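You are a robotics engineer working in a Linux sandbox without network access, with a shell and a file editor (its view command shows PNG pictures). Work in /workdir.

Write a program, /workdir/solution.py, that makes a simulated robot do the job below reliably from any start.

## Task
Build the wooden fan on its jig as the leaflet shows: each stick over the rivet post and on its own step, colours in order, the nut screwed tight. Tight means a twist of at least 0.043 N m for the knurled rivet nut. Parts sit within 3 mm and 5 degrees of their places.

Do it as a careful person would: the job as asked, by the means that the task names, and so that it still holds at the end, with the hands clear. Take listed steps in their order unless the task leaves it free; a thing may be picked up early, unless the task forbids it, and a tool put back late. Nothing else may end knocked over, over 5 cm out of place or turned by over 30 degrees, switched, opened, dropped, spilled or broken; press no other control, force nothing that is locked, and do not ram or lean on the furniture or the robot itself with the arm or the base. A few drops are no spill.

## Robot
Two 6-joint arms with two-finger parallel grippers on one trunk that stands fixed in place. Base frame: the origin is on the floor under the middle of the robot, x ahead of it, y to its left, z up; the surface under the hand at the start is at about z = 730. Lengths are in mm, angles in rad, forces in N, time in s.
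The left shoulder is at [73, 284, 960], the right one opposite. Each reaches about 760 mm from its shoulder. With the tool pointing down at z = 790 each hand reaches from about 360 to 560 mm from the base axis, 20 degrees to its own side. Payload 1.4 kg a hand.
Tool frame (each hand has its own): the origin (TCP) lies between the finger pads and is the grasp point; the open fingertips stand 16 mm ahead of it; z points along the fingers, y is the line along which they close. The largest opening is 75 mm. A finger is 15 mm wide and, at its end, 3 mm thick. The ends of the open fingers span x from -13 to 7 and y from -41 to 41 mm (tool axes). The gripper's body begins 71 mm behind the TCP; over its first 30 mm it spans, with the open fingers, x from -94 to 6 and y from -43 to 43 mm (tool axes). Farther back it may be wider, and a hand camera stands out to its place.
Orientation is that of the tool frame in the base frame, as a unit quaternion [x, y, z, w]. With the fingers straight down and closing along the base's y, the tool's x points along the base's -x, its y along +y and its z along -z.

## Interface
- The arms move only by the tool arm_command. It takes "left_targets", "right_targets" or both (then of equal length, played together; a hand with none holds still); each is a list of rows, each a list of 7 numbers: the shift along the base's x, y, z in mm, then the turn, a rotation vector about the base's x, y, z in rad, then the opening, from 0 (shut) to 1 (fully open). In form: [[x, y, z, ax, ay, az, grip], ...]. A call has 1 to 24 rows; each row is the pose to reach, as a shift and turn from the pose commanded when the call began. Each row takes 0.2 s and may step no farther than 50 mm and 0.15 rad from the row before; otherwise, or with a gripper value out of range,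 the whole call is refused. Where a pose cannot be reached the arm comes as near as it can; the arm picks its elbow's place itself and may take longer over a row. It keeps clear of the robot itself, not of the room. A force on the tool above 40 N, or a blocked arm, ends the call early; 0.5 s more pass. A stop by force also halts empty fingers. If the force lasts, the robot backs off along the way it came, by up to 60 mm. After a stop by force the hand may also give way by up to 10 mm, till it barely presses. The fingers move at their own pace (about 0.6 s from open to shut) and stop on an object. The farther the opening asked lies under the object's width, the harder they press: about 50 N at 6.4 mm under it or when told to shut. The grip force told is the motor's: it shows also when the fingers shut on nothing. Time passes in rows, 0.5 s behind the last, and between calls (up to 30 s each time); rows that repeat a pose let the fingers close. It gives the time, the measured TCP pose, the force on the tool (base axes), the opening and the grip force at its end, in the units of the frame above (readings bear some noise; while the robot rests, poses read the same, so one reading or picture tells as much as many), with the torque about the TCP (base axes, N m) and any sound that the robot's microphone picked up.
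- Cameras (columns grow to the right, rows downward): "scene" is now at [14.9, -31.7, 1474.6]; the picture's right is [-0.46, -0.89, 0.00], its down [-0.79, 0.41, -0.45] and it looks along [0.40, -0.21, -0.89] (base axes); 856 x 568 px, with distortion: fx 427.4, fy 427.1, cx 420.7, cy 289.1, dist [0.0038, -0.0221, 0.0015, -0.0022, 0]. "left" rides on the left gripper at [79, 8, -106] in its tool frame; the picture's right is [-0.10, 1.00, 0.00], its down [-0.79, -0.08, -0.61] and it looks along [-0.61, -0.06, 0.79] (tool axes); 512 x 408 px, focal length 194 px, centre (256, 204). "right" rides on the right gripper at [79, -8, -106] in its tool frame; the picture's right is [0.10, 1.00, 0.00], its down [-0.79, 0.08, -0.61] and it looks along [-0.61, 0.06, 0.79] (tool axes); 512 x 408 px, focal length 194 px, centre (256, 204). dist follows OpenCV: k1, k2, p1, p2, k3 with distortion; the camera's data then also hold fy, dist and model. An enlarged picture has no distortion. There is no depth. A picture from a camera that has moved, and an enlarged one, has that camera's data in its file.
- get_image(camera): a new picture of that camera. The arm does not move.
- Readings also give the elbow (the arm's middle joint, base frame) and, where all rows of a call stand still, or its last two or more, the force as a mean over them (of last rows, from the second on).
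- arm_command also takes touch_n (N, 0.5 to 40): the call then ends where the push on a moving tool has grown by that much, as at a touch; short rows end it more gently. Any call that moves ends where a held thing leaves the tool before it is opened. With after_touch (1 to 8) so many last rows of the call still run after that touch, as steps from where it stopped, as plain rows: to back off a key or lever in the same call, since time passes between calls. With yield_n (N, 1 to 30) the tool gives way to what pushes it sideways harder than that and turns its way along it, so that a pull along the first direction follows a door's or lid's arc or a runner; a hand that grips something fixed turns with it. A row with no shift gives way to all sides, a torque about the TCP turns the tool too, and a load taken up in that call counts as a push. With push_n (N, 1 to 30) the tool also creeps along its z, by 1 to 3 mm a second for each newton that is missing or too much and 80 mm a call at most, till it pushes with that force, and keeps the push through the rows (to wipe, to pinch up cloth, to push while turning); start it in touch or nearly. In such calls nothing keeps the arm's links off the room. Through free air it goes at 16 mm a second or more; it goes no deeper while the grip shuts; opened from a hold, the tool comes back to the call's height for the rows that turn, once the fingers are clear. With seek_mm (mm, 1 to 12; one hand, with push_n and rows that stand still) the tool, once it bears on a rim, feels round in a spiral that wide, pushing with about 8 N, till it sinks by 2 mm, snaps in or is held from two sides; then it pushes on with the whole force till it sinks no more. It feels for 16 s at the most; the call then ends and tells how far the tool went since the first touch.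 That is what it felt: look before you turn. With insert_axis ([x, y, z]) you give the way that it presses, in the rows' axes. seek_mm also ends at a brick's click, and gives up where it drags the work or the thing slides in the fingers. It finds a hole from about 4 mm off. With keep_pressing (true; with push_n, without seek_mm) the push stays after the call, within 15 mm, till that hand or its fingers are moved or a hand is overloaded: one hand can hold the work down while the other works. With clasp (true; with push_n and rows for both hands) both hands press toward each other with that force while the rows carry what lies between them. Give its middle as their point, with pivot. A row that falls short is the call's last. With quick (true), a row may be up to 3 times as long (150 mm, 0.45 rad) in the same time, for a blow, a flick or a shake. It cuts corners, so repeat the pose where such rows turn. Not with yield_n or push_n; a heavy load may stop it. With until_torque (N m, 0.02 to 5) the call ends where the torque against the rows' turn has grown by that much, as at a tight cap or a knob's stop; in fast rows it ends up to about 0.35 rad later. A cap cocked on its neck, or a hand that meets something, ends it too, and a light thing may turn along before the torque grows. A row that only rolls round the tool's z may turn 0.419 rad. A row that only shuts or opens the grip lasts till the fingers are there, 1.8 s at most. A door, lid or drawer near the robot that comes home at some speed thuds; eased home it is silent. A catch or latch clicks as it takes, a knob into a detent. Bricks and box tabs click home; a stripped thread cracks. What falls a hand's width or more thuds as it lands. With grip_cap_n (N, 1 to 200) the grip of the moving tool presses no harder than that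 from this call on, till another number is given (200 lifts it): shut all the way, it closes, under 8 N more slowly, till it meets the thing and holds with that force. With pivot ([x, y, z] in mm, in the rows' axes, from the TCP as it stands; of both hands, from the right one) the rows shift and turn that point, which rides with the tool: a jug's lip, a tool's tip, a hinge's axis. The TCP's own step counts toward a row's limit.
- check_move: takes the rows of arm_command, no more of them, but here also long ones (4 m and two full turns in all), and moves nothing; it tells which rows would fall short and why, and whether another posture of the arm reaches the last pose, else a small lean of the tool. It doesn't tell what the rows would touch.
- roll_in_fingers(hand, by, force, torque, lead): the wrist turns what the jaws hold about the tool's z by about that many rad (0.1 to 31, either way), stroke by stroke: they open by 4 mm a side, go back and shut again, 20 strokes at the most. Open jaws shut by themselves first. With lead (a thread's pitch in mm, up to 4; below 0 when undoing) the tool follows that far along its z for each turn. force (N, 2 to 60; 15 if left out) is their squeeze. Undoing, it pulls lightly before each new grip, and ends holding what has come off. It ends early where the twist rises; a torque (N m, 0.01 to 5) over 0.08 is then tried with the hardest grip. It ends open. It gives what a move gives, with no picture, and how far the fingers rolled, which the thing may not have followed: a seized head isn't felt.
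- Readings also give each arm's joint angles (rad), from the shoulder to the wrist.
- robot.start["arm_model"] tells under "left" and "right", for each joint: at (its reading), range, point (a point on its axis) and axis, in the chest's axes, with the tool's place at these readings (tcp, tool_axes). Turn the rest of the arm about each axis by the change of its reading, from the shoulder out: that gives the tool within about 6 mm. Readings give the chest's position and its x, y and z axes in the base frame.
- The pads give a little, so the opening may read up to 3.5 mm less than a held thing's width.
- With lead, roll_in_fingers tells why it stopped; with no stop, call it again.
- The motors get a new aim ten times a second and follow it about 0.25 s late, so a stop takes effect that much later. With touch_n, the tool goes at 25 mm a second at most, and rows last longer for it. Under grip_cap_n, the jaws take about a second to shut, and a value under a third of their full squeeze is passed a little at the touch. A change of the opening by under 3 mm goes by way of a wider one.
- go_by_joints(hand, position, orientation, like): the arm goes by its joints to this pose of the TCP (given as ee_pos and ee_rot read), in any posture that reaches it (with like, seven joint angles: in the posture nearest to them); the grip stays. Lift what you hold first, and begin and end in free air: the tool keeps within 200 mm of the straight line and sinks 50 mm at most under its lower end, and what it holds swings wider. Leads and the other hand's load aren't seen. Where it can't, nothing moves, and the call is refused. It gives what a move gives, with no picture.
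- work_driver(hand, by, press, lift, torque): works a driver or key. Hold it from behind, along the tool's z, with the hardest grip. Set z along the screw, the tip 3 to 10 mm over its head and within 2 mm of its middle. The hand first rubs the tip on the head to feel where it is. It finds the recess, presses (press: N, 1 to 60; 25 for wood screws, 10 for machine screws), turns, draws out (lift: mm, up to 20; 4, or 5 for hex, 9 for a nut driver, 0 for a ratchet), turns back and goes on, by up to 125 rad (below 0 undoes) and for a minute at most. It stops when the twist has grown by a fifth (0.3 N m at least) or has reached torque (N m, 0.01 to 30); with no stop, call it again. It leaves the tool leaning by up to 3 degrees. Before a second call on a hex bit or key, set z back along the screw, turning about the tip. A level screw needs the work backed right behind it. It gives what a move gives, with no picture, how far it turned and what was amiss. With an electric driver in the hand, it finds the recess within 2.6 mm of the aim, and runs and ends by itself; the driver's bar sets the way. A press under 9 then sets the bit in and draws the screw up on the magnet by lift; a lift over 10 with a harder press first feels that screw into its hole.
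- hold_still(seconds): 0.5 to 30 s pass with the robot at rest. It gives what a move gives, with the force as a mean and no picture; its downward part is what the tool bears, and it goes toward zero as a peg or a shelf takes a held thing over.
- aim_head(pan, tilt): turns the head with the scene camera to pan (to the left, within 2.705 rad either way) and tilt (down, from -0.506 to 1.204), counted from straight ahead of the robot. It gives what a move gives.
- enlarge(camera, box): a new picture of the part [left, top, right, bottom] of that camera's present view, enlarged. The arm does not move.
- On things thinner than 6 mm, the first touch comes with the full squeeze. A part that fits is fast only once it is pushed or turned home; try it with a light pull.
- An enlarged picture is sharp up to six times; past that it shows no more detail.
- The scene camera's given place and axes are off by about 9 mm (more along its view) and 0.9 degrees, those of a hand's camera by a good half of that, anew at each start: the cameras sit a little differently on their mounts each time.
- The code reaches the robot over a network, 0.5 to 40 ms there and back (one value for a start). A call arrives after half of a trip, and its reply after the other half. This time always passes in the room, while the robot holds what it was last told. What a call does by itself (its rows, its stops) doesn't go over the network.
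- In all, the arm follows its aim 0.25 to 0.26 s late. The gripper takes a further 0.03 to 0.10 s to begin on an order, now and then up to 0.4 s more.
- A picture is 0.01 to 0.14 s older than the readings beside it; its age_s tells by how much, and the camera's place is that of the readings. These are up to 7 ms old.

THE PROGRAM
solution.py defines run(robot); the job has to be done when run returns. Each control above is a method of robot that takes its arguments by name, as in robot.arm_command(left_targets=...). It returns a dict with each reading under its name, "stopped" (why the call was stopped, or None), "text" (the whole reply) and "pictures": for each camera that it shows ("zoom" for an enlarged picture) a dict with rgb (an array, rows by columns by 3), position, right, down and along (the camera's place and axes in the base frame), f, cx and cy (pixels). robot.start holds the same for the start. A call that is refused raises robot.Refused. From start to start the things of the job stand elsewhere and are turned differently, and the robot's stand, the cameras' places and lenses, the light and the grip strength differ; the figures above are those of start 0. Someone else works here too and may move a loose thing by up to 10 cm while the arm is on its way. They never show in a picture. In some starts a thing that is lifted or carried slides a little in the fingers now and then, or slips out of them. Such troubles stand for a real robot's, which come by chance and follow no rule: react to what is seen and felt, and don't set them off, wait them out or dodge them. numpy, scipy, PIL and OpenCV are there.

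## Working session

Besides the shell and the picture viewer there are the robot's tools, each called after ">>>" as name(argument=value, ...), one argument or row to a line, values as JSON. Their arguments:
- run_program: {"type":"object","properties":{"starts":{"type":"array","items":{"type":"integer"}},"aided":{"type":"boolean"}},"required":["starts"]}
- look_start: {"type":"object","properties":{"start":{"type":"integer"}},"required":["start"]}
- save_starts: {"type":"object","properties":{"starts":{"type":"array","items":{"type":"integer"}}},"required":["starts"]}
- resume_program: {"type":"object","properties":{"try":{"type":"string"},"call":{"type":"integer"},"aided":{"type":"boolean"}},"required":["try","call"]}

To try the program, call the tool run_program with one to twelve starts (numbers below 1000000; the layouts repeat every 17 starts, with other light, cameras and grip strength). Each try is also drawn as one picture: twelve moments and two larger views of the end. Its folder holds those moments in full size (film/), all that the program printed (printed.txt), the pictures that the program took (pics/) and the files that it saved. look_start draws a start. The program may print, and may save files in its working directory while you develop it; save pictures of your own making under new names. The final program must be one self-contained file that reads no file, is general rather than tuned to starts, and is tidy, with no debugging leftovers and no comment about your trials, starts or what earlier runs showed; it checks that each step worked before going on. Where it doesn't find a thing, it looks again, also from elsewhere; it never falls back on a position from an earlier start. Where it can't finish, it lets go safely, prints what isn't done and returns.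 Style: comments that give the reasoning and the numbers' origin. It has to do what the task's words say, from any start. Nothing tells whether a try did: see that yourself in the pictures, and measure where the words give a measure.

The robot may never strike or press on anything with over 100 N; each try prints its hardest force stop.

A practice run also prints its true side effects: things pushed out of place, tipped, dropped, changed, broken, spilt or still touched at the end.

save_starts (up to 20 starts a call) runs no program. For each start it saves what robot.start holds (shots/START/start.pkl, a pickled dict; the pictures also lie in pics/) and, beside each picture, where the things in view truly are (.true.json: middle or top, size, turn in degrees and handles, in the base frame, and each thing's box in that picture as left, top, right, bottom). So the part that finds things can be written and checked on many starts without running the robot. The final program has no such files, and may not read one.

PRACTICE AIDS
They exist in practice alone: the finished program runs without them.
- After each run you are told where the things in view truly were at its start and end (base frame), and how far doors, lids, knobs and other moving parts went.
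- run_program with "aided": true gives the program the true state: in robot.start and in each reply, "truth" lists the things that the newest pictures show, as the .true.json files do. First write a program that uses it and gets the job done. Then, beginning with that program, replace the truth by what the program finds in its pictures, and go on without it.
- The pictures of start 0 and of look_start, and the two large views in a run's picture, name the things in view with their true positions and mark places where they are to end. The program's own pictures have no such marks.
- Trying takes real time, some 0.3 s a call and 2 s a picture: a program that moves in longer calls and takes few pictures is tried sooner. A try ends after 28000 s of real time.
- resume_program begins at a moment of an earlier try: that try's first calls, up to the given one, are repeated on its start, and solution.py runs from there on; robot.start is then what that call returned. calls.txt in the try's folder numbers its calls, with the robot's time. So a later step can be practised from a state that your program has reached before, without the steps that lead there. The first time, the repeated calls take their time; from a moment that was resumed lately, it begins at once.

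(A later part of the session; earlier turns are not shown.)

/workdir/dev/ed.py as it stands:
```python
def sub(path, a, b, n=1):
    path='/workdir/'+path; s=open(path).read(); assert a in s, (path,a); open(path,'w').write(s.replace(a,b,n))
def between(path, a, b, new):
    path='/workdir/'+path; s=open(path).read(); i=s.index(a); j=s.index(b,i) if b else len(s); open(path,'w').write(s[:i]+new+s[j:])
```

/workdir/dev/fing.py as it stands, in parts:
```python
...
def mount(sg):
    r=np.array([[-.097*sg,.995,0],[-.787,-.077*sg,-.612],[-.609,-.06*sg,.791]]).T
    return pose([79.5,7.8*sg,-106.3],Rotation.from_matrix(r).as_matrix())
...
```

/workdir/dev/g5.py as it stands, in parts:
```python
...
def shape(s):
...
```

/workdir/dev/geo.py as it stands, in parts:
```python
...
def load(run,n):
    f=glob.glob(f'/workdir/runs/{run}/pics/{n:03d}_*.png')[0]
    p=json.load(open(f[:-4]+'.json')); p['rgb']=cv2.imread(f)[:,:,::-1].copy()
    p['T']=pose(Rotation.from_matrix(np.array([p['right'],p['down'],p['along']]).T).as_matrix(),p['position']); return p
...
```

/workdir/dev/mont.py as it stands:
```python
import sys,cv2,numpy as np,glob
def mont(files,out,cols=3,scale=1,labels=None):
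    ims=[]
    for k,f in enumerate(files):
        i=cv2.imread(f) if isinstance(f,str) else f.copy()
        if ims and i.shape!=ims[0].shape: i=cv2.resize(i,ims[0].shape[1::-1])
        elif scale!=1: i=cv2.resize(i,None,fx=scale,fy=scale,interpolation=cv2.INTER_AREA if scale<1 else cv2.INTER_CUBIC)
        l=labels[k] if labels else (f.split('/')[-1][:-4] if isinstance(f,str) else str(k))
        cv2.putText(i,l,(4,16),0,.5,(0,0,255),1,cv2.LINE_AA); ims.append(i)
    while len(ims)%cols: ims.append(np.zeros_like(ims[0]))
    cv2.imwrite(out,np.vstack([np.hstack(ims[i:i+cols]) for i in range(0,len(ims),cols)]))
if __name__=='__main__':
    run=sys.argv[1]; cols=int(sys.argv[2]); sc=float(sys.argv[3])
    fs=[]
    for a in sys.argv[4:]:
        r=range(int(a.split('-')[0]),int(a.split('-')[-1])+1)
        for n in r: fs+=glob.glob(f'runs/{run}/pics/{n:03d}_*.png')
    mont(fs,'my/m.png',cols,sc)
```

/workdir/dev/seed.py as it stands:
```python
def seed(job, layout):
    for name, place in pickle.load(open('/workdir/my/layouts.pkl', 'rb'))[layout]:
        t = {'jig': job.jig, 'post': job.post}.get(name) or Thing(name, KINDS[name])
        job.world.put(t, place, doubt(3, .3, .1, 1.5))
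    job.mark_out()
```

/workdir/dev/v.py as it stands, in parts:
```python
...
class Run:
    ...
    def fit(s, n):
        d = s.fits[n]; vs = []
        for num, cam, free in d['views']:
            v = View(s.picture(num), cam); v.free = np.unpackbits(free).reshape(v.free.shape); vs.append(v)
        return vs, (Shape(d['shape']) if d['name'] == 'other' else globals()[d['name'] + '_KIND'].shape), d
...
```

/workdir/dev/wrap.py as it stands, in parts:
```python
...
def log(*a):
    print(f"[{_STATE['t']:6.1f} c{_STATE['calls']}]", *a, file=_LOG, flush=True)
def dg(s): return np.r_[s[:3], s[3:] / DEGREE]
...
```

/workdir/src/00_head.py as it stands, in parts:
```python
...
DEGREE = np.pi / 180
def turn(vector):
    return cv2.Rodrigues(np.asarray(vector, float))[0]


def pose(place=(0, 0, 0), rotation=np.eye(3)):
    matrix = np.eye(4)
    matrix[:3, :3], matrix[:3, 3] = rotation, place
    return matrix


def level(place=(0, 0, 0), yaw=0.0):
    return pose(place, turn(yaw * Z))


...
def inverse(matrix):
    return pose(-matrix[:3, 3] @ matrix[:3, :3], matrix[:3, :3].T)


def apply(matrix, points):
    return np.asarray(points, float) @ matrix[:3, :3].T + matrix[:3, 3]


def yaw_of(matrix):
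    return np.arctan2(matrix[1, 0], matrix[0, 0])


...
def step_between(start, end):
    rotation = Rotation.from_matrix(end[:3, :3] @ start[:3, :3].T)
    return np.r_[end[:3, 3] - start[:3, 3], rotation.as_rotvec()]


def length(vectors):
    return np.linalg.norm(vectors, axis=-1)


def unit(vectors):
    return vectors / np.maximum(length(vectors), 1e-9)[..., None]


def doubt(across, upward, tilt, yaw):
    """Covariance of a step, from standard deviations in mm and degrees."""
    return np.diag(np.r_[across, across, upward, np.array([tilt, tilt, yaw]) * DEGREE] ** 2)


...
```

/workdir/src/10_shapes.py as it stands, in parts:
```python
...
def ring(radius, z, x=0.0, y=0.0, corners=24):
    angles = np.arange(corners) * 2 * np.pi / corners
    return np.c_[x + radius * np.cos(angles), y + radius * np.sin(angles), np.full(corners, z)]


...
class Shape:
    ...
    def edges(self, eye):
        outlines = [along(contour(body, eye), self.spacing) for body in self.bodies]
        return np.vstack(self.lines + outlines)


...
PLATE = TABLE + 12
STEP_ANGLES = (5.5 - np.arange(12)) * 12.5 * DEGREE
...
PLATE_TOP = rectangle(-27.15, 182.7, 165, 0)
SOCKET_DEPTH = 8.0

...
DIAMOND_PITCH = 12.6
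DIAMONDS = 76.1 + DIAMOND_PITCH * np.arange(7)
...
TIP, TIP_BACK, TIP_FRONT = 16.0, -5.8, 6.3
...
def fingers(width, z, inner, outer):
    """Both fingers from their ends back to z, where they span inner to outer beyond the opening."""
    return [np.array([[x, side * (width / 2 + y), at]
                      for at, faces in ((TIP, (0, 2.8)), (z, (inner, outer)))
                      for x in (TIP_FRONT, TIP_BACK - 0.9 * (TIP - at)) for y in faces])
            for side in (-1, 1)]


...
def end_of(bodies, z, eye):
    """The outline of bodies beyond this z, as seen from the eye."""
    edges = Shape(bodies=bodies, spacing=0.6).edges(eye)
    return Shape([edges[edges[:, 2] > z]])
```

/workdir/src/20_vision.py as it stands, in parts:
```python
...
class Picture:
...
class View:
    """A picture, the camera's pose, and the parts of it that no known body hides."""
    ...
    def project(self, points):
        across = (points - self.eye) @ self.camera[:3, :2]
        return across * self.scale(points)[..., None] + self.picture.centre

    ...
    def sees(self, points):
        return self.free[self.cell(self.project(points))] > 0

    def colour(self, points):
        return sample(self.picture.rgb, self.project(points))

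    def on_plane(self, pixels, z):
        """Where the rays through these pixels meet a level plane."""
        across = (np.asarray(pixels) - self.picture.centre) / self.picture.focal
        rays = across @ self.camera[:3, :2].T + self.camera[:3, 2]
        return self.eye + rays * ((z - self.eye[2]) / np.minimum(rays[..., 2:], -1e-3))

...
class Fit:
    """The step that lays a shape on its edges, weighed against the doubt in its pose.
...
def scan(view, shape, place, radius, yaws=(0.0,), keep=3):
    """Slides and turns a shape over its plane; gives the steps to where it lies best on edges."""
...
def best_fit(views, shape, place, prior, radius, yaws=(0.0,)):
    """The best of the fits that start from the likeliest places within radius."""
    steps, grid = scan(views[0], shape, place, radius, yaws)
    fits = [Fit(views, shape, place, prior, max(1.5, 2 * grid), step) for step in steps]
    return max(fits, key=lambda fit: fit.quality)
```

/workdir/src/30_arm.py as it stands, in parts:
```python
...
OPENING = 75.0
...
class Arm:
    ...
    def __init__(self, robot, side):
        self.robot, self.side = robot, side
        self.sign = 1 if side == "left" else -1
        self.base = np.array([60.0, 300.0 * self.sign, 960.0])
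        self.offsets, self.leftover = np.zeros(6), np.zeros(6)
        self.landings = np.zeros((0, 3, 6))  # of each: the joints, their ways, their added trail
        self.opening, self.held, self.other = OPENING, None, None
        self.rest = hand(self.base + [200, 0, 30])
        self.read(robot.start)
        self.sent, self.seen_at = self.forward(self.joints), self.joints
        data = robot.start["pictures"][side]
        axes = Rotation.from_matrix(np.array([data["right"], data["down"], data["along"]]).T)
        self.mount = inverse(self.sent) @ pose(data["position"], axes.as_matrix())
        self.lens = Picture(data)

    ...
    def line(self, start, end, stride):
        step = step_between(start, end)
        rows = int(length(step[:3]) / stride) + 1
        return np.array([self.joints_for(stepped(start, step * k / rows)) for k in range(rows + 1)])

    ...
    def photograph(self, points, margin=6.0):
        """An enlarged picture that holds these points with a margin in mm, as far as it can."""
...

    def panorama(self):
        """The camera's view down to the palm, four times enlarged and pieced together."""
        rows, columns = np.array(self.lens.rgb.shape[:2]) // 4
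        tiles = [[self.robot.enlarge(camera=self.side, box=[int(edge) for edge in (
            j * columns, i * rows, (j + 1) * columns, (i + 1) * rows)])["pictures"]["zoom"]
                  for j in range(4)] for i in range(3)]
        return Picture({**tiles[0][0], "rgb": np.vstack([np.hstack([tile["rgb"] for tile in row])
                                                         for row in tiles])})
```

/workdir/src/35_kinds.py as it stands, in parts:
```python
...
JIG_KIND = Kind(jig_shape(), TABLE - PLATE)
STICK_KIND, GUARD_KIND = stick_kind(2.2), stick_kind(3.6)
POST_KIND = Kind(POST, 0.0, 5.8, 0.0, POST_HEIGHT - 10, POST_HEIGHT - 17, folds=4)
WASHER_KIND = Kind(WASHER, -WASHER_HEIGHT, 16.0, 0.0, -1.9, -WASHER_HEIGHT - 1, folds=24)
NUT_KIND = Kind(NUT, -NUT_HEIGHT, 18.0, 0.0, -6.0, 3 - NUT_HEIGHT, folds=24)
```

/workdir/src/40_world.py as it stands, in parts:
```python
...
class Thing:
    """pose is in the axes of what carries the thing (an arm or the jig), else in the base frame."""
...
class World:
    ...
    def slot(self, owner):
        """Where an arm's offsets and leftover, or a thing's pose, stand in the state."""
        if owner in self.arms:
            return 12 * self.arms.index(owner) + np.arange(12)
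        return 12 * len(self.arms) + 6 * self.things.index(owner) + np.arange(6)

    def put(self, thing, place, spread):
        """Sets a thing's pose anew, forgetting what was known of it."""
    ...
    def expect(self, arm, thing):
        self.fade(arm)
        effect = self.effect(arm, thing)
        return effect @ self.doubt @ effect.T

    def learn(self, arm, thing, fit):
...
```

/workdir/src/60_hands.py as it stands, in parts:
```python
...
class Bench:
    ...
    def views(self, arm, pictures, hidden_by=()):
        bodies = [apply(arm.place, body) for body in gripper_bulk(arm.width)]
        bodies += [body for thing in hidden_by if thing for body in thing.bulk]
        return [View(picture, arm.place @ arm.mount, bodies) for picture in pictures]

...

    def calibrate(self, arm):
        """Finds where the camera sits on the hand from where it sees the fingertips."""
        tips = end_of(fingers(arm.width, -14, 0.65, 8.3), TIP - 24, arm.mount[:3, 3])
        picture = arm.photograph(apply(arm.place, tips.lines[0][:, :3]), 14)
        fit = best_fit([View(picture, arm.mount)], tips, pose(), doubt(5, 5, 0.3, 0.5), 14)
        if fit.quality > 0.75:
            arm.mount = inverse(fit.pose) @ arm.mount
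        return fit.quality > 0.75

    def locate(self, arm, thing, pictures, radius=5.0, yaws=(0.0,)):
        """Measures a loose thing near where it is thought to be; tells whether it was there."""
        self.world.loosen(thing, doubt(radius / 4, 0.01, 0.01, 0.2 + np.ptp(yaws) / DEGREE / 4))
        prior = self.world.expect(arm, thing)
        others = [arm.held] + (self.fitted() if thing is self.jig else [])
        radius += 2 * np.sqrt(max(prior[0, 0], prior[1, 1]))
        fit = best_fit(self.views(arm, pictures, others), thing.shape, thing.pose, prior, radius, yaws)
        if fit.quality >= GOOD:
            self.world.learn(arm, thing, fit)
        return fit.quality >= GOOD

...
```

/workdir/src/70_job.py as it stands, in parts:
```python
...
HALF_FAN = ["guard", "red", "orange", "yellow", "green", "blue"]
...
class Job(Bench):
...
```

View /workdir/my/m.png

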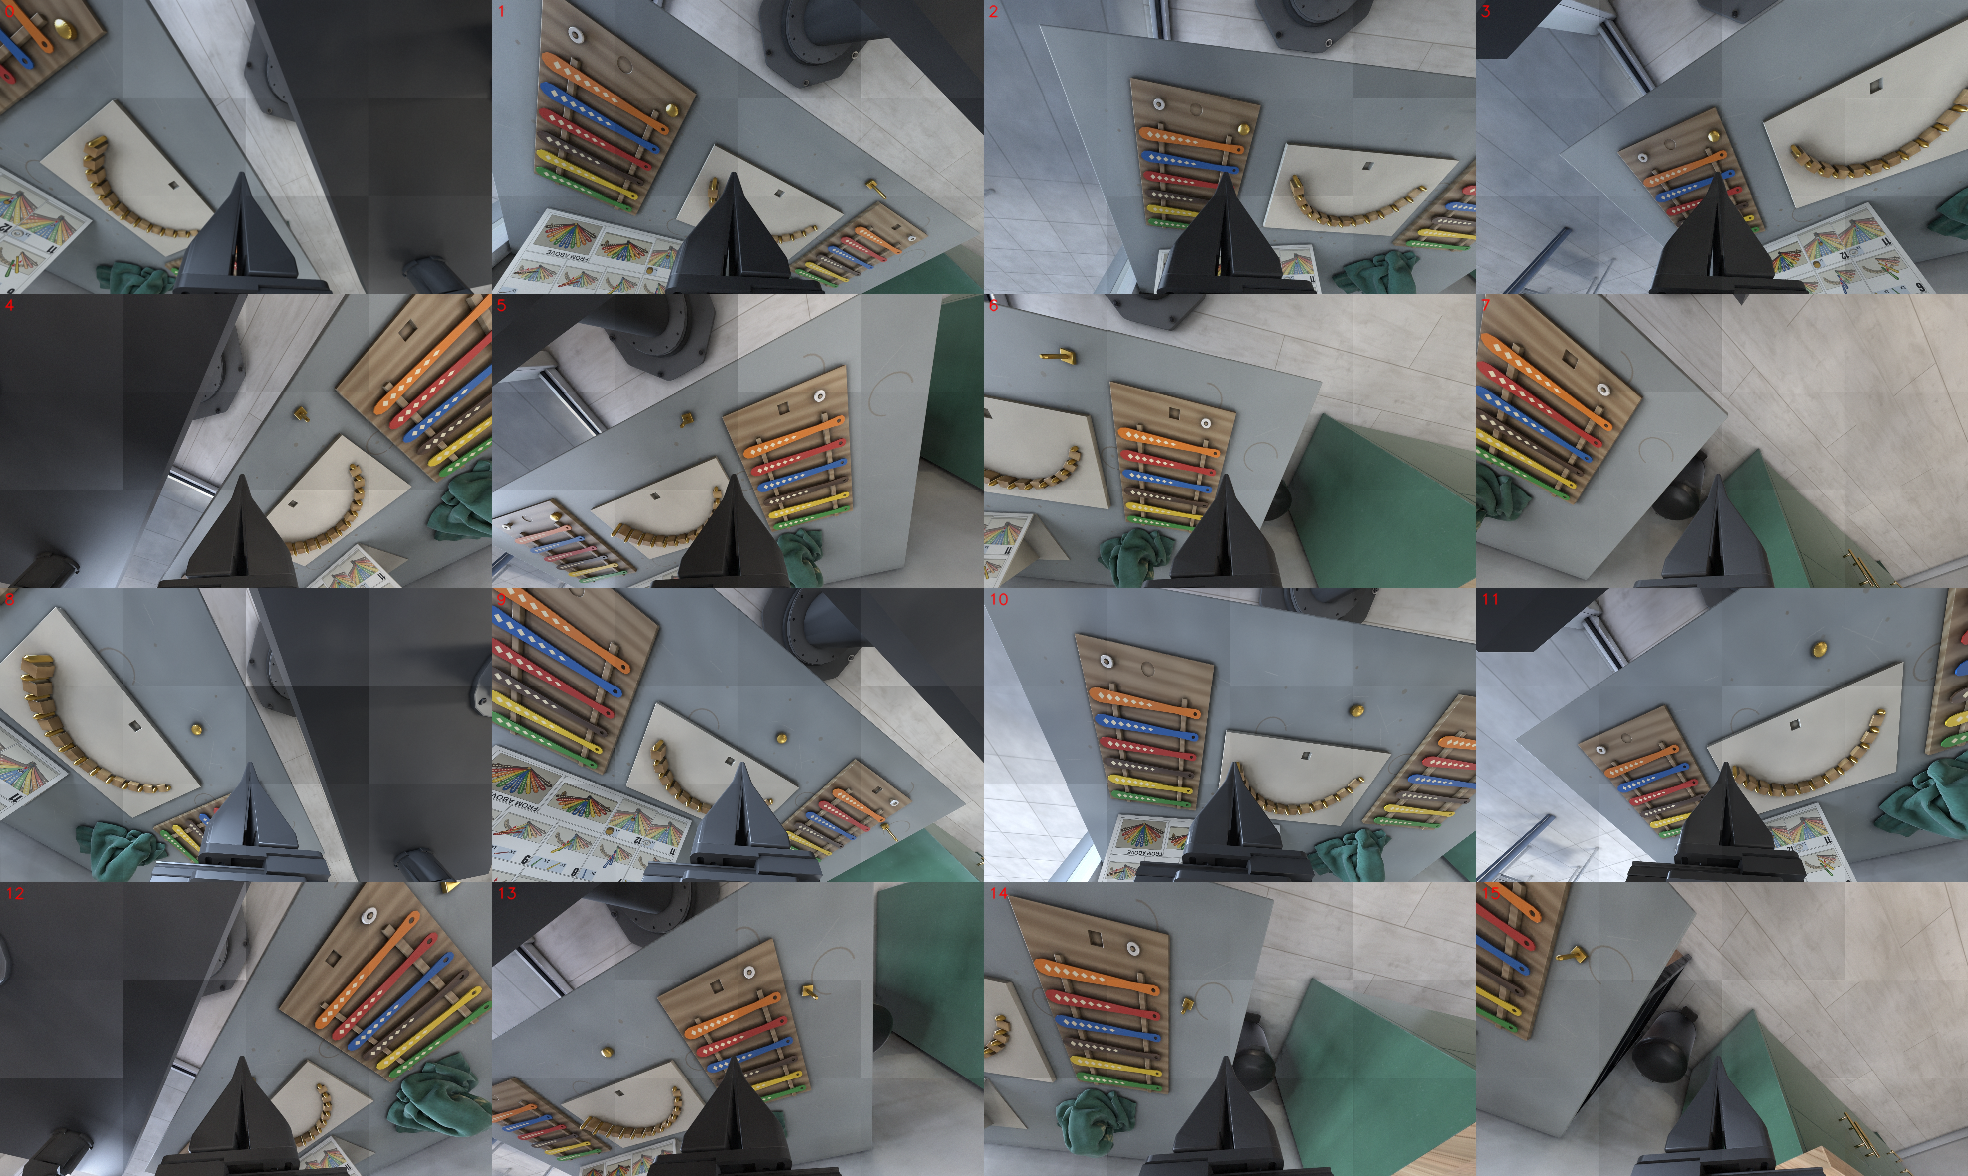

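```bash
cd /workdir && grep -h fit runs/025_start*/log.txt | cut -c1-110; python3 dev/v.py 025_start3 3 0.9 f0 025_start6 f0 025_start7 f1 025_start10 f0 025_start13 f0 025_start9 f0
```

```text
[   6.6 c3]   fit0 other q=0.97 n=238 r=14 [-6.16  1.26  1.16 -0.11  0.05  0.35] 0.08s
[  20.6 c57]   fit1 other q=0.90 n=238 r=14 [-6.39  3.8  -0.83  0.08 -0.05 -0.04] 0.06s
[   4.7 c3]   fit0 other q=0.98 n=238 r=14 [-6.61 -5.65  1.81  0.27  0.03 -0.14] 0.07s
[  18.8 c57]   fit1 other q=0.97 n=238 r=14 [-1.34  2.33  4.33  0.02  0.02  0.2 ] 0.10s
[   4.8 c3]   fit0 other q=0.63 n=238 r=14 [-10.3    3.98   1.79  -0.09   0.01   0.28] 0.08s
[  18.4 c57]   fit1 other q=0.97 n=238 r=14 [-0.73 -2.44  1.69  0.24  0.02 -0.51] 0.06s
[   4.5 c3]   fit0 other q=0.74 n=238 r=14 [-1.04  6.42  2.16 -0.02  0.04  0.1 ] 0.11s
[  19.0 c57]   fit1 other q=1.00 n=238 r=14 [ 6.67 -1.05  2.31  0.1   0.13 -0.09] 0.05s
[   4.3 c3]   fit0 other q=0.95 n=238 r=14 [-0.63 -4.89  0.92  0.08 -0.05  0.1 ] 0.09s
[  19.1 c57]   fit1 other q=0.64 n=238 r=14 [-4.98 -3.24  1.01  0.18  0.05  0.21] 0.05s
[   4.4 c3]   fit0 other q=0.97 n=238 r=14 [ 3.3   3.87  2.14  0.1   0.06 -0.06] 0.08s
[  19.3 c57]   fit1 other q=0.77 n=238 r=14 [ 1.22  0.01  0.86 -0.14  0.09  0.39] 0.05s
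[   4.3 c3]   fit0 other q=0.72 n=238 r=14 [-0.06 -0.13  0.77  0.17  0.07 -0.37] 0.09s
[  18.4 c57]   fit1 other q=0.99 n=238 r=14 [-3.36 -2.69 -3.25  0.03  0.04  0.06] 0.05s
[   4.7 c3]   fit0 other q=0.71 n=238 r=14 [-1.97  1.58  1.57  0.2   0.06 -0.25] 0.08s
[  18.4 c57]   fit1 other q=0.99 n=238 r=14 [-6.96  3.58  8.62 -0.07 -0.05  0.19] 0.05s
```

View /workdir/my/m.png

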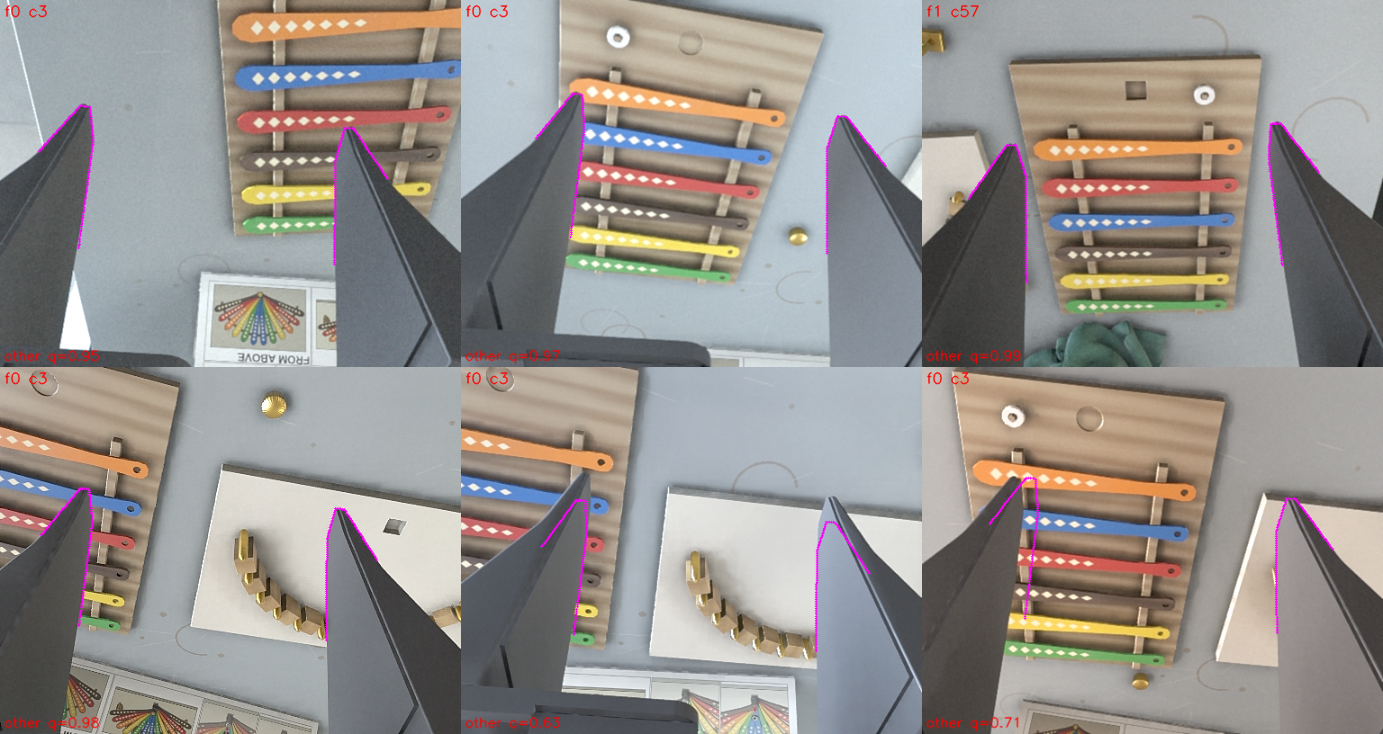

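```bash
cd /workdir && python3 - <<'E'
import sys; sys.path.insert(0,'dev')
from ed import *
between('src/20_vision.py','def scan(','    """Slides','def scan(view, shape, place, radius, yaws, keep):\n')
between('src/20_vision.py','def best_fit',None,'''def best_fit(views, shape, place, prior, radius, yaws=(0.0,), keep=3):
    """The best of the fits that start from the likeliest places within radius."""
    steps, grid = scan(views[0], shape, place, radius, yaws, keep)
    fits = [Fit(views, shape, place, prior, max(1.5, 2 * grid), step) for step in steps]
    return max(fits, key=lambda fit: fit.quality)
''')
E
cat > my/s1.py <<'E'
import sys; sys.path.insert(0,'/workdir/dev')
from v import *
import time
for s in (0,2,3,6,7,9,10,13):
    r=Run(f'025_start{s}'); out,start=pickle.load(open(r.dir+'/data.pkl','rb'))
    for n in (0,1):
        vs,sh,d=r.fit(n); t=time.time()
        fits=[best_fit(vs,sh,pose(z*Z),doubt(8,5,.3,.5),16,keep=5) for z in (-6,0,6)]
        f=max(fits,key=lambda f:f.quality)
        print(s,n,round(d['q'],2),[round(g.quality,2) for g in fits],dg(step_between(pose(),f.pose)),round(time.time()-t,2))
        for o in out[4*n:4*n+4]: o['mount2']=inverse(f.pose)@vs[0].camera
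    for i,o in enumerate(out):
        im=cv2.imread(r.dir+f'/pano{i}.png')[:,:,::-1].astype(np.float32); H,W=408,512
        A=[];b=[]
        for a in range(3):
            for c in range(4):
                for (a2,c2,p,q) in ((a,c+1,im[a*H:a*H+H,c*W+W-3:c*W+W].mean(1),im[a*H:a*H+H,c*W+W:c*W+W+3].mean(1) if c<3 else 0),(a+1,c,im[a*H+H-3:a*H+H,c*W:c*W+W].mean(0),im[a*H+H:a*H+H+3,c*W:c*W+W].mean(0) if a<2 else 0)):
                    if a2<3 and c2<4:
                        row=np.zeros(12); row[a*4+c]=1; row[a2*4+c2]=-1; A.append(row); b.append(np.median(np.log((q+1)/(p+1)),axis=0))
        g=np.exp(np.linalg.lstsq(np.array(A),np.array(b),rcond=None)[0])
        if i==0: print(np.round(g[[0,1,2,3]].ravel(),2))
        for k in range(12): im[k//4*H:k//4*H+H,k%4*W:k%4*W+W]*=g[k]
        o['rgb']=np.clip(im,0,255).astype(np.uint8)
    pickle.dump((out,start),open(f'/workdir/my/survey{s}.pkl','wb'))
E
python3 my/s1.py
```

```text
0 0 0.97 [np.float64(0.97), np.float64(0.97), np.float64(0.96)] [-6.16  1.26  1.15 -0.11  0.05  0.35] 0.26
0 1 0.9 [np.float64(0.91), np.float64(0.91), np.float64(0.66)] [-6.38  3.81 -0.87  0.08 -0.05 -0.03] 0.24
[1.2  1.19 1.19 1.16 1.15 1.16 0.77 0.77 0.77 0.72 0.72 0.72]
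2 0 0.74 [np.float64(0.97), np.float64(0.74), np.float64(0.67)] [ 4.44  2.42 -7.68  0.    0.02 -0.04] 0.21
2 1 1.0 [np.float64(1.0), np.float64(1.0), np.float64(1.0)] [ 6.68 -1.05  2.3   0.09  0.13 -0.1 ] 0.2
[0.98 0.98 0.98 0.98 0.98 0.98 1.   1.   1.   0.99 0.99 0.99]
3 0 0.95 [np.float64(0.95), np.float64(0.95), np.float64(0.95)] [-0.63 -4.9   0.94  0.08 -0.04  0.08] 0.2
3 1 0.64 [np.float64(0.63), np.float64(0.64), np.float64(0.98)] [-10.17  -6.75  10.19   0.27   0.08  -0.24] 0.21
[1.03 1.03 1.03 1.01 1.01 1.01 0.89 0.89 0.89 0.84 0.84 0.84]
6 0 0.97 [np.float64(0.97), np.float64(0.97), np.float64(0.97)] [ 3.3   3.87  2.12  0.1   0.06 -0.06] 0.19
6 1 0.77 [np.float64(0.98), np.float64(0.97), np.float64(0.69)] [ 5.44  2.66 -6.64 -0.1   0.08  0.33] 0.19
[0.98 0.98 0.99 1.09 1.09 1.09 1.1  1.1  1.1  0.9  0.9  0.9 ]
7 0 0.72 [np.float64(0.98), np.float64(0.71), np.float64(0.68)] [ 4.13 -2.67 -6.74  0.13  0.07 -0.37] 0.2
7 1 0.99 [np.float64(0.99), np.float64(0.99), np.float64(0.74)] [-3.36 -2.69 -3.25  0.03  0.04  0.06] 0.2
[1.07 1.07 1.08 0.97 0.97 0.97 0.92 0.92 0.91 0.88 0.88 0.87]
9 0 0.71 [np.float64(0.95), np.float64(0.72), np.float64(0.71)] [ 2.07 -0.98 -5.61  0.19 -0.01 -0.25] 0.2
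9 1 0.99 [np.float64(0.65), np.float64(0.99), np.float64(0.99)] [-6.97  3.59  8.62 -0.07 -0.05  0.19] 0.2
[1.   1.   1.   1.01 1.01 1.01 1.08 1.08 1.08 0.85 0.85 0.85]
10 0 0.98 [np.float64(0.98), np.float64(0.97), np.float64(0.97)] [-6.6  -5.66  1.79  0.27  0.03 -0.14] 0.2
10 1 0.97 [np.float64(0.66), np.float64(0.97), np.float64(0.97)] [-1.34  2.33  4.33  0.02  0.02  0.21] 0.21
[1.07 1.07 1.07 1.13 1.13 1.13 0.88 0.88 0.88 0.64 0.63 0.63]
13 0 0.63 [np.float64(0.62), np.float64(0.64), np.float64(0.97)] [-5.18  4.2   8.61 -0.12  0.08  0.46] 0.2
13 1 0.97 [np.float64(0.63), np.float64(0.97), np.float64(0.97)] [-0.74 -2.44  1.69  0.24  0.02 -0.51] 0.2
[1.04 1.04 1.05 1.1  1.1  1.11 0.84 0.84 0.84 0.68 0.68 0.68]
```

```bash
cd /workdir && python3 - <<'E'
import sys; sys.path.insert(0,'dev')
from ed import *
between('src/60_hands.py','    def calibrate','    def locate','''    def calibrate(self, arm):
        """Finds where the camera sits on the hand from where it sees the open fingertips."""
        tips = end_of(fingers(arm.width, -14, 0.65, 8.3), TIP - 24, arm.mount[:3, 3])
        view = View(arm.photograph(apply(arm.place, tips.lines[0][:, :3]), 16), arm.mount)
        fit = max((best_fit([view], tips, pose(z * Z), doubt(8, 5, 0.3, 0.5), 16, keep=5)
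                   for z in range(-12, 13, 6)), key=lambda fit: fit.quality)
        # A fit on a finger's ridge instead of its outline gets three quarters of the edges.
        arm.calibrated = fit.quality > 0.86
        if arm.calibrated:
            arm.mount = inverse(fit.pose) @ arm.mount

''')
between('src/30_arm.py','    def panorama',None,'''    def panorama(self):
        """The camera's view down to the palm, pieced together from four times enlarged tiles."""
        whole = self.robot.get_image(camera=self.side)["pictures"][self.side]["rgb"]
        high, wide = whole.shape[0] // 4, whole.shape[1] // 4
        tiles, rows = [], [[], [], []]
        for row, column in np.ndindex(3, 4):
            left, top = column * wide, row * high
            box = [left, top, left + wide, top + high]
            tiles.append(self.robot.enlarge(camera=self.side, box=box)["pictures"]["zoom"])
            # Each picture sets its own exposure.
            gain = whole[top:top + high, left:left + wide].mean() / tiles[-1]["rgb"].mean()
            rows[row].append(gain * tiles[-1]["rgb"])
        return Picture({**tiles[0], "rgb": np.vstack([np.hstack(row) for row in rows])})
''')
sub('src/30_arm.py',"        self.opening, self.held, self.other = OPENING, None, None\n","        self.opening, self.held, self.other, self.calibrated = OPENING, None, None, False\n")
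E
cat > src/45_search.py <<'E'


# ------------------------------------------------------------------------------------------
# Searching a wide view for likely places of things. The edge fit has the last word.
# ------------------------------------------------------------------------------------------

class Chart:
    """A view laid out on a level plane, at one pixel a millimetre: rows along x, columns along y."""

    HEIGHT = 745.0  # between the table and the sticks on their racks

    def __init__(self, view):
        self.view, self.corner = view, np.array([140.0, view.eye[1] - 420, self.HEIGHT])
        points = self.corner + np.moveaxis(np.indices((600, 840, 1)), 0, -1)[:, :, 0]
        steep = unit(view.eye - points)[..., 2] > 0.5  # flatter views are blurred and full of glare
        self.known = (view.sees(points) & steep).astype(np.uint8)
        # In logarithms, a difference between neighbours does not depend on the light.
        self.tone = np.log(cv2.GaussianBlur(view.colour(points), (0, 0), 0.8) + 6)

    def place(self, cell, z, yaw=0.0):
        """The pose at height z that is seen where this cell is."""
        return level(self.view.on_plane(self.view.project(self.corner + np.r_[cell, 0]), z), yaw)

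    def spots(self, image, size, contrast):
        """Rows of (x, y, area, length) for the patches under size mm wide that stand out."""
        disc = cv2.getStructuringElement(cv2.MORPH_ELLIPSE, (size, size))
        above = cv2.morphologyEx(image, cv2.MORPH_TOPHAT, disc)
        # Cut off at half their height, strong patches keep their true size.
        marked = (above > np.maximum(contrast, cv2.dilate(above, np.ones((5, 5))) / 2)) * self.known
        _, _, boxes, middles = cv2.connectedComponentsWithStats(marked, connectivity=4)
        return np.c_[middles[:, ::-1], boxes[:, 4], boxes[:, 2:4].max(axis=1)][1:]

    def patches(self, spots, areas, longest):
        return spots[(spots[:, 2] > areas[0]) & (spots[:, 2] < areas[1]) & (spots[:, 3] < longest)]

    def sticks(self):
        """Poses of sticks, from their rows of seven pale diamonds that grow toward the tip."""
        spots = self.patches(self.spots(self.tone.min(axis=2), 13, 0.15), (10, 110), 18)
        middles, rows = spots[:, :2], {}
        apart = length(middles[:, None] - middles) / (6 * DIAMOND_PITCH)
        for first, last in np.argwhere(np.triu(np.abs(apart - 1) < 0.2)):
            off = length(np.linspace(middles[first], middles[last], 7)[:, None] - middles)
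            if off.min(axis=1).max() < 2.2:
                areas = spots[off.argmin(axis=1), 2]
                rows[(first, last) if areas[4:].sum() > areas[:3].sum() else (last, first)] = True
        return [self.place((middles[first] + middles[last]) / 2, STICK_LEVEL,
                           np.arctan2(*(middles[last] - middles[first])[::-1])) @ pose(-DIAMONDS[3] * X)
                for first, last in rows]

    def washers(self):
        spots = self.patches(self.spots(self.tone.min(axis=2), 21, 0.25), (90, 330), 24)
        return [spot[:2] for spot in spots]

    def brass(self):
        yellow = self.tone[..., :2].mean(axis=2) - self.tone[..., 2]
        return [spot[:2] for spot in self.patches(self.spots(yellow, 31, 0.25), (70, 900), 75)]

    def jigs(self):
        """Poses of the jig: a plate that is paler than what lies round it and than its arc of steps."""
        cell, half = 4, 60
        shrink = lambda image: cv2.resize(np.float32(image), None, None, 1 / cell, 1 / cell, cv2.INTER_AREA)
        known, pale = shrink(self.known), shrink(self.tone.min(axis=2) * self.known)
        middle = PLATE_TOP.mean(axis=0)
        across = np.moveaxis(np.indices((2 * half + 1, 2 * half + 1, 1)), 0, -1)[:, :, 0] - [half, half, 0]
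        yaws, scores = np.arange(0, 360, 8) * DEGREE, []
        for yaw in yaws:
            points = cell * across @ turn(yaw * Z)
            outside = (np.abs(points) - (PLATE_TOP[2] - middle))[..., :2].max(axis=-1)
            x, y, _ = np.moveaxis(points + middle, -1, 0)
            steps = (np.abs(np.hypot(x, y) - 138) < 10) & (np.abs(np.arctan2(y, x)) < STEP_ANGLES[0])
            means = []
            for part in ((outside < 0) & (outside > -20), (outside > 0) & (outside < 20), steps):
                total, count = (cv2.filter2D(image, -1, np.float32(part / part.sum()),
                                             borderType=cv2.BORDER_CONSTANT) for image in (pale, known))
                means.append(np.where(count > 0.55, total / np.maximum(count, 0.55), np.nan))
            rim, around, steps = means
            scores.append(np.nan_to_num(np.minimum(rim - around, (rim - steps) / 2)))
        best, *at = np.unravel_index(np.argmax(scores), np.shape(scores))
        self.score = np.max(scores)
        return [self.place(cell * (np.array(at) + 0.5), PLATE, yaws[best]) @ pose(-middle)]
E
sed -i 's/^SOCKET_DEPTH = 8.0$/SOCKET_DEPTH = 8.0\nSTICK_LEVEL = 750.0  # the top of a stick on its rack/' src/10_shapes.py
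cat > my/s2.py <<'E'
import sys; sys.path.insert(0,'/workdir/dev')
from v import *
import time
class R: pass
def load(s):
    out,start=pickle.load(open(f'/workdir/my/survey{s}.pkl','rb')); r=R(); r.start=start; job=Job(r); return job,out
def goto(job,o):
    A=job.arms[o['side']=='right']; A.joints,A.mount,A.width=o['joints'],o['mount2'],o['width']
    return A,Picture(dict(rgb=o['rgb'],f=o['f'],cx=o['c'][0],cy=o['c'][1]))
if __name__=='__main__':
    ims=[];lab=[]
    for s in map(int,sys.argv[1].split(',')):
        job,out=load(s)
        for i in map(int,sys.argv[2].split(',')):
            A,p=goto(job,out[i]); v=job.views(A,[p])[0]; t=time.time(); c=Chart(v)
            im=(np.clip((np.exp(c.tone)/255)**.75*1.1,0,1)*255*(.4+.6*c.known[...,None])).astype(np.uint8)[:,:,::-1].copy()
            P=lambda q:(int(q[1]-c.corner[1]),int(q[0]-c.corner[0]))
            for T in c.sticks(): cv2.line(im,P(T[:3,3]),P(apply(T,160*X)),(255,0,255),1); cv2.circle(im,P(T[:3,3]),5,(255,0,255),2)
            for q in c.washers(): cv2.circle(im,(int(q[1]),int(q[0])),14,(255,255,0),2)
            for q in c.brass(): cv2.circle(im,(int(q[1]),int(q[0])),18,(0,0,255),2)
            for T in c.jigs(): cv2.polylines(im,[np.array([P(q) for q in apply(T,PLATE_TOP)])],True,(0,255,0),2); cv2.circle(im,P(T[:3,3]),8,(0,255,0),2)
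            ims.append(im); lab.append(f'{s}/{i} {c.score:.2f} {time.time()-t:.1f}s')
    mont(ims,'/workdir/my/m.png',4,.56,lab)
E
python3 my/s2.py 0,7,9 1,2,5,6
```

```text
(no output)
```

View /workdir/my/m.png

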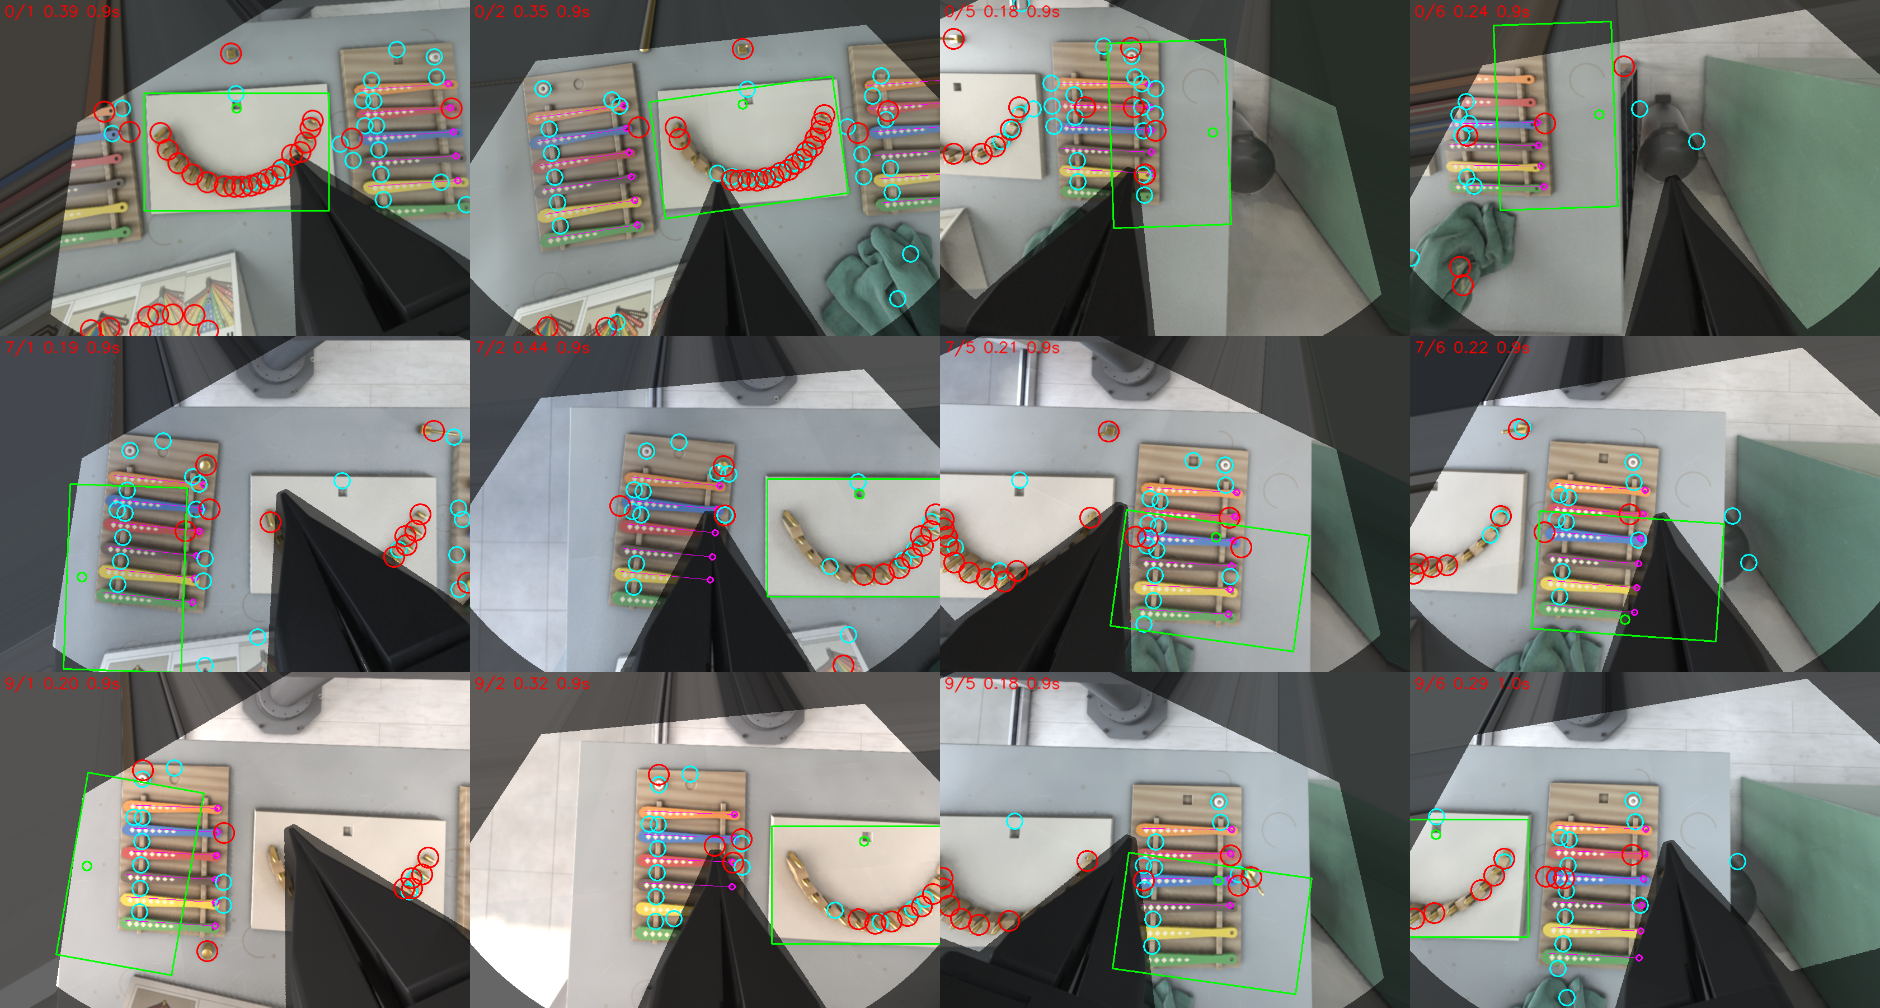

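```bash
cd /workdir && cat > my/s3.py <<'E'
from s2 import *
truth=pickle.load(open('/workdir/my/layouts.pkl','rb'))
NUTS={7:(369,-272)}
rows=[]
def trial(job,A,v,kind,place,spread,radius,yaws=(0.,)):
    t=Thing('x',kind); job.world.put(t,place,spread); prior=job.world.expect(A,t)
    f=best_fit([v],kind.shape,place,prior,radius,yaws); return t,f
def drop(job,t):
    s=job.world.slot(t); job.world.things.remove(t); job.world.doubt=np.delete(np.delete(job.world.doubt,s,0),s,1)
for s in (0,2,3,6,7,9,10,13):
    job,out=load(s)
    for i in (1,2,0,3,5,6,4,7):
        A,p=goto(job,out[i]); V=lambda:job.views(A,[p])[0]; c=Chart(V()); t0=time.time()
        old=A.place
        fix=lambda T:level(V().on_plane(c.view.project(T[:3,3]),T[2,3]),yaw_of(T)+yaw_of(A.place@inverse(old)))
        for T in c.jigs():
            t,f=trial(job,A,V(),JIG_KIND,T,doubt(30,.3,.05,10),20,np.arange(-6,7,3)*DEGREE)
            d=min(length(q[:2,3]-f.pose[:2,3]) for n,q in truth[s] if n=='jig'); rows.append((s,i,'jig',d<50,f.quality,f.count,c.score,d))
            if f.quality>.7: job.world.learn(A,t,f)
            else: drop(job,t)
        c=Chart(V()); old=A.place
        for T in c.sticks():
            T=fix(T); t,f=trial(job,A,V(),STICK_KIND,T,doubt(30,1,.3,10),4); v=V()
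            neck=apply(f.pose,[[x,y,0] for x in range(14,68,4) for y in (-2,2)]+[[x,y,0] for x in (150,158,163) for y in (-9,9) if 0]+[[x,0,0] for x in (159,162,165)]); dia=apply(f.pose,[[x,0,0] for x in DIAMONDS])
            col=np.median(v.colour(neck[v.sees(neck)]),axis=0) if v.sees(neck).any() else np.zeros(3); w=np.median(v.colour(dia),axis=0)
            if f.quality>.6: job.world.learn(A,t,f); P=t.pose
            else: drop(job,t); P=f.pose
            d,n=min((length(q[:2,3]-P[:2,3]),n) for n,q in truth[s] if n in HALF_FAN); rows.append((s,i,'stick',n,f.quality,f.count,d,col,w))
        c=Chart(V())
        for kind,name,cells,z,yaws in ((WASHER_KIND,'washer',c.washers(),752,(0.,)),(NUT_KIND,'nut',c.brass(),748,(0.,)),(POST_KIND,'post',c.brass(),731,np.arange(0,90,15)*DEGREE)):
            for cell in cells:
                T=c.place(cell,z+(12 if name=='post' else 0)); T[2,3]=z
                t,f=trial(job,A,V(),kind,T,doubt(30,5,.3,30),14 if name=='post' else 6,yaws); drop(job,t); v=V()
                pts=apply(f.pose,ring(5.7,8 if name=='post' else 0)); col=np.median(v.colour(pts),axis=0); bg=np.median(v.colour(apply(f.pose,ring(16,0))),axis=0)
                d=min([length(q[:2,3]-f.pose[:2,3]) for n,q in truth[s] if n==name]+[999]); rows.append((s,i,name,d,f.quality,f.count,f.pose[:3,3],col,bg))
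        print(s,i,round(time.time()-t0,1),end='; ',flush=True)
pickle.dump(rows,open('/workdir/my/rows.pkl','wb'))
E
cd my && python3 s3.py && python3 - <<'E'
import pickle,numpy as np
np.set_printoptions(precision=2,suppress=True,linewidth=200)
R=pickle.load(open('rows.pkl','rb')); print()
print('jig true',sorted((round(r[4],2),round(r[6],2)) for r in R if r[2]=='jig' and r[3]).__repr__().replace('np.float64','').replace('np.float32','').replace('(','').replace(')',''))
print('jig false',np.sort([r[4] for r in R if r[2]=='jig' and not r[3]])[-8:])
S=[r for r in R if r[2]=='stick']; print(len(S),np.percentile([r[4] for r in S],[0,2,5,10,25,50]),np.percentile([r[6] for r in S],[50,75,90,100]))
E
```

```text
0 1 22.4; 0 2 20.4; 0 0 12.8; 0 3 22.8; 0 5 9.7; 0 6 4.6; 0 4 8.5; 0 7 4.5; 2 1 14.2; 2 2 12.5; 2 0 12.4; 2 3 13.9; 2 5 8.0; 2 6 8.2; 2 4 8.1; 2 7 5.1; 3 1 13.8; 3 2 10.3; 3 0 10.2; 3 3 13.6; 3 5 15.4; 3 6 13.4; 3 4 10.4; 3 7 8.2; 6 1 7.8; 6 2 12.8; 6 0 9.9; 6 3 11.0; 6 5 10.2; 6 6 8.7; 6 4 7.5; 6 7 5.4; 7 1 11.4; 7 2 8.9; 7 0 9.5; 7 3 11.7; 7 5 9.5; 7 6 5.8; 7 4 8.2; 7 7 4.9; 9 1 9.6; 9 2 8.7; 9 0 9.2; 9 3 8.7; 9 5 7.2; 9 6 7.5; 9 4 7.8; 9 7 6.0; 10 1 11.1; 10 2 11.9; 10 0 10.7; 10 3 13.3; 10 5 5.6; 10 6 6.4; 10 4 5.0; 10 7 3.1; 13 1 10.8; 
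Still running in the background as job /tmp/bash_jobs.1000/a7701a8aada3 (pid 4849).
```

```bash
cd /workdir/my; sleep 20; cat /tmp/bash_jobs.1000/a7701a8aada3/rc; tail -n +2 /tmp/bash_jobs.1000/a7701a8aada3/stdout; cat /tmp/bash_jobs.1000/a7701a8aada3/stderr
```

```text
0
jig true [0.23, 0.23, 0.44, 0.3, 0.49, 0.3, 0.5, 0.28, 0.53, 0.24, 0.57, 0.38, 0.6, 0.35, 0.66, 0.27, 0.72, 0.33, 0.76, 0.36, 0.84, 0.28, 0.88, 0.36, 0.91, 0.29, 0.91, 0.33, 0.91, 0.35, 0.91, 0.39, 0.91, 0.4, 0.92, 0.3, 0.92, 0.31, 0.92, 0.4, 0.93, 0.36, 0.93, 0.36, 0.94, 0.15, 0.94, 0.28, 0.94, 0.28, 0.94, 0.34, 0.94, 0.35, 0.94, 0.41, 0.95, 0.36, 0.95, 0.4, 0.95, 0.42, 0.96, 0.37, 0.96, 0.42, 0.97, 0.38, 0.97, 0.38, 0.97, 0.39]
jig false [0.31 0.31 0.31 0.32 0.32 0.35 0.35 0.44]
278 [0.37 0.8  0.89 0.93 0.96 0.98] [ 12.14  16.54  19.4  218.63]
```

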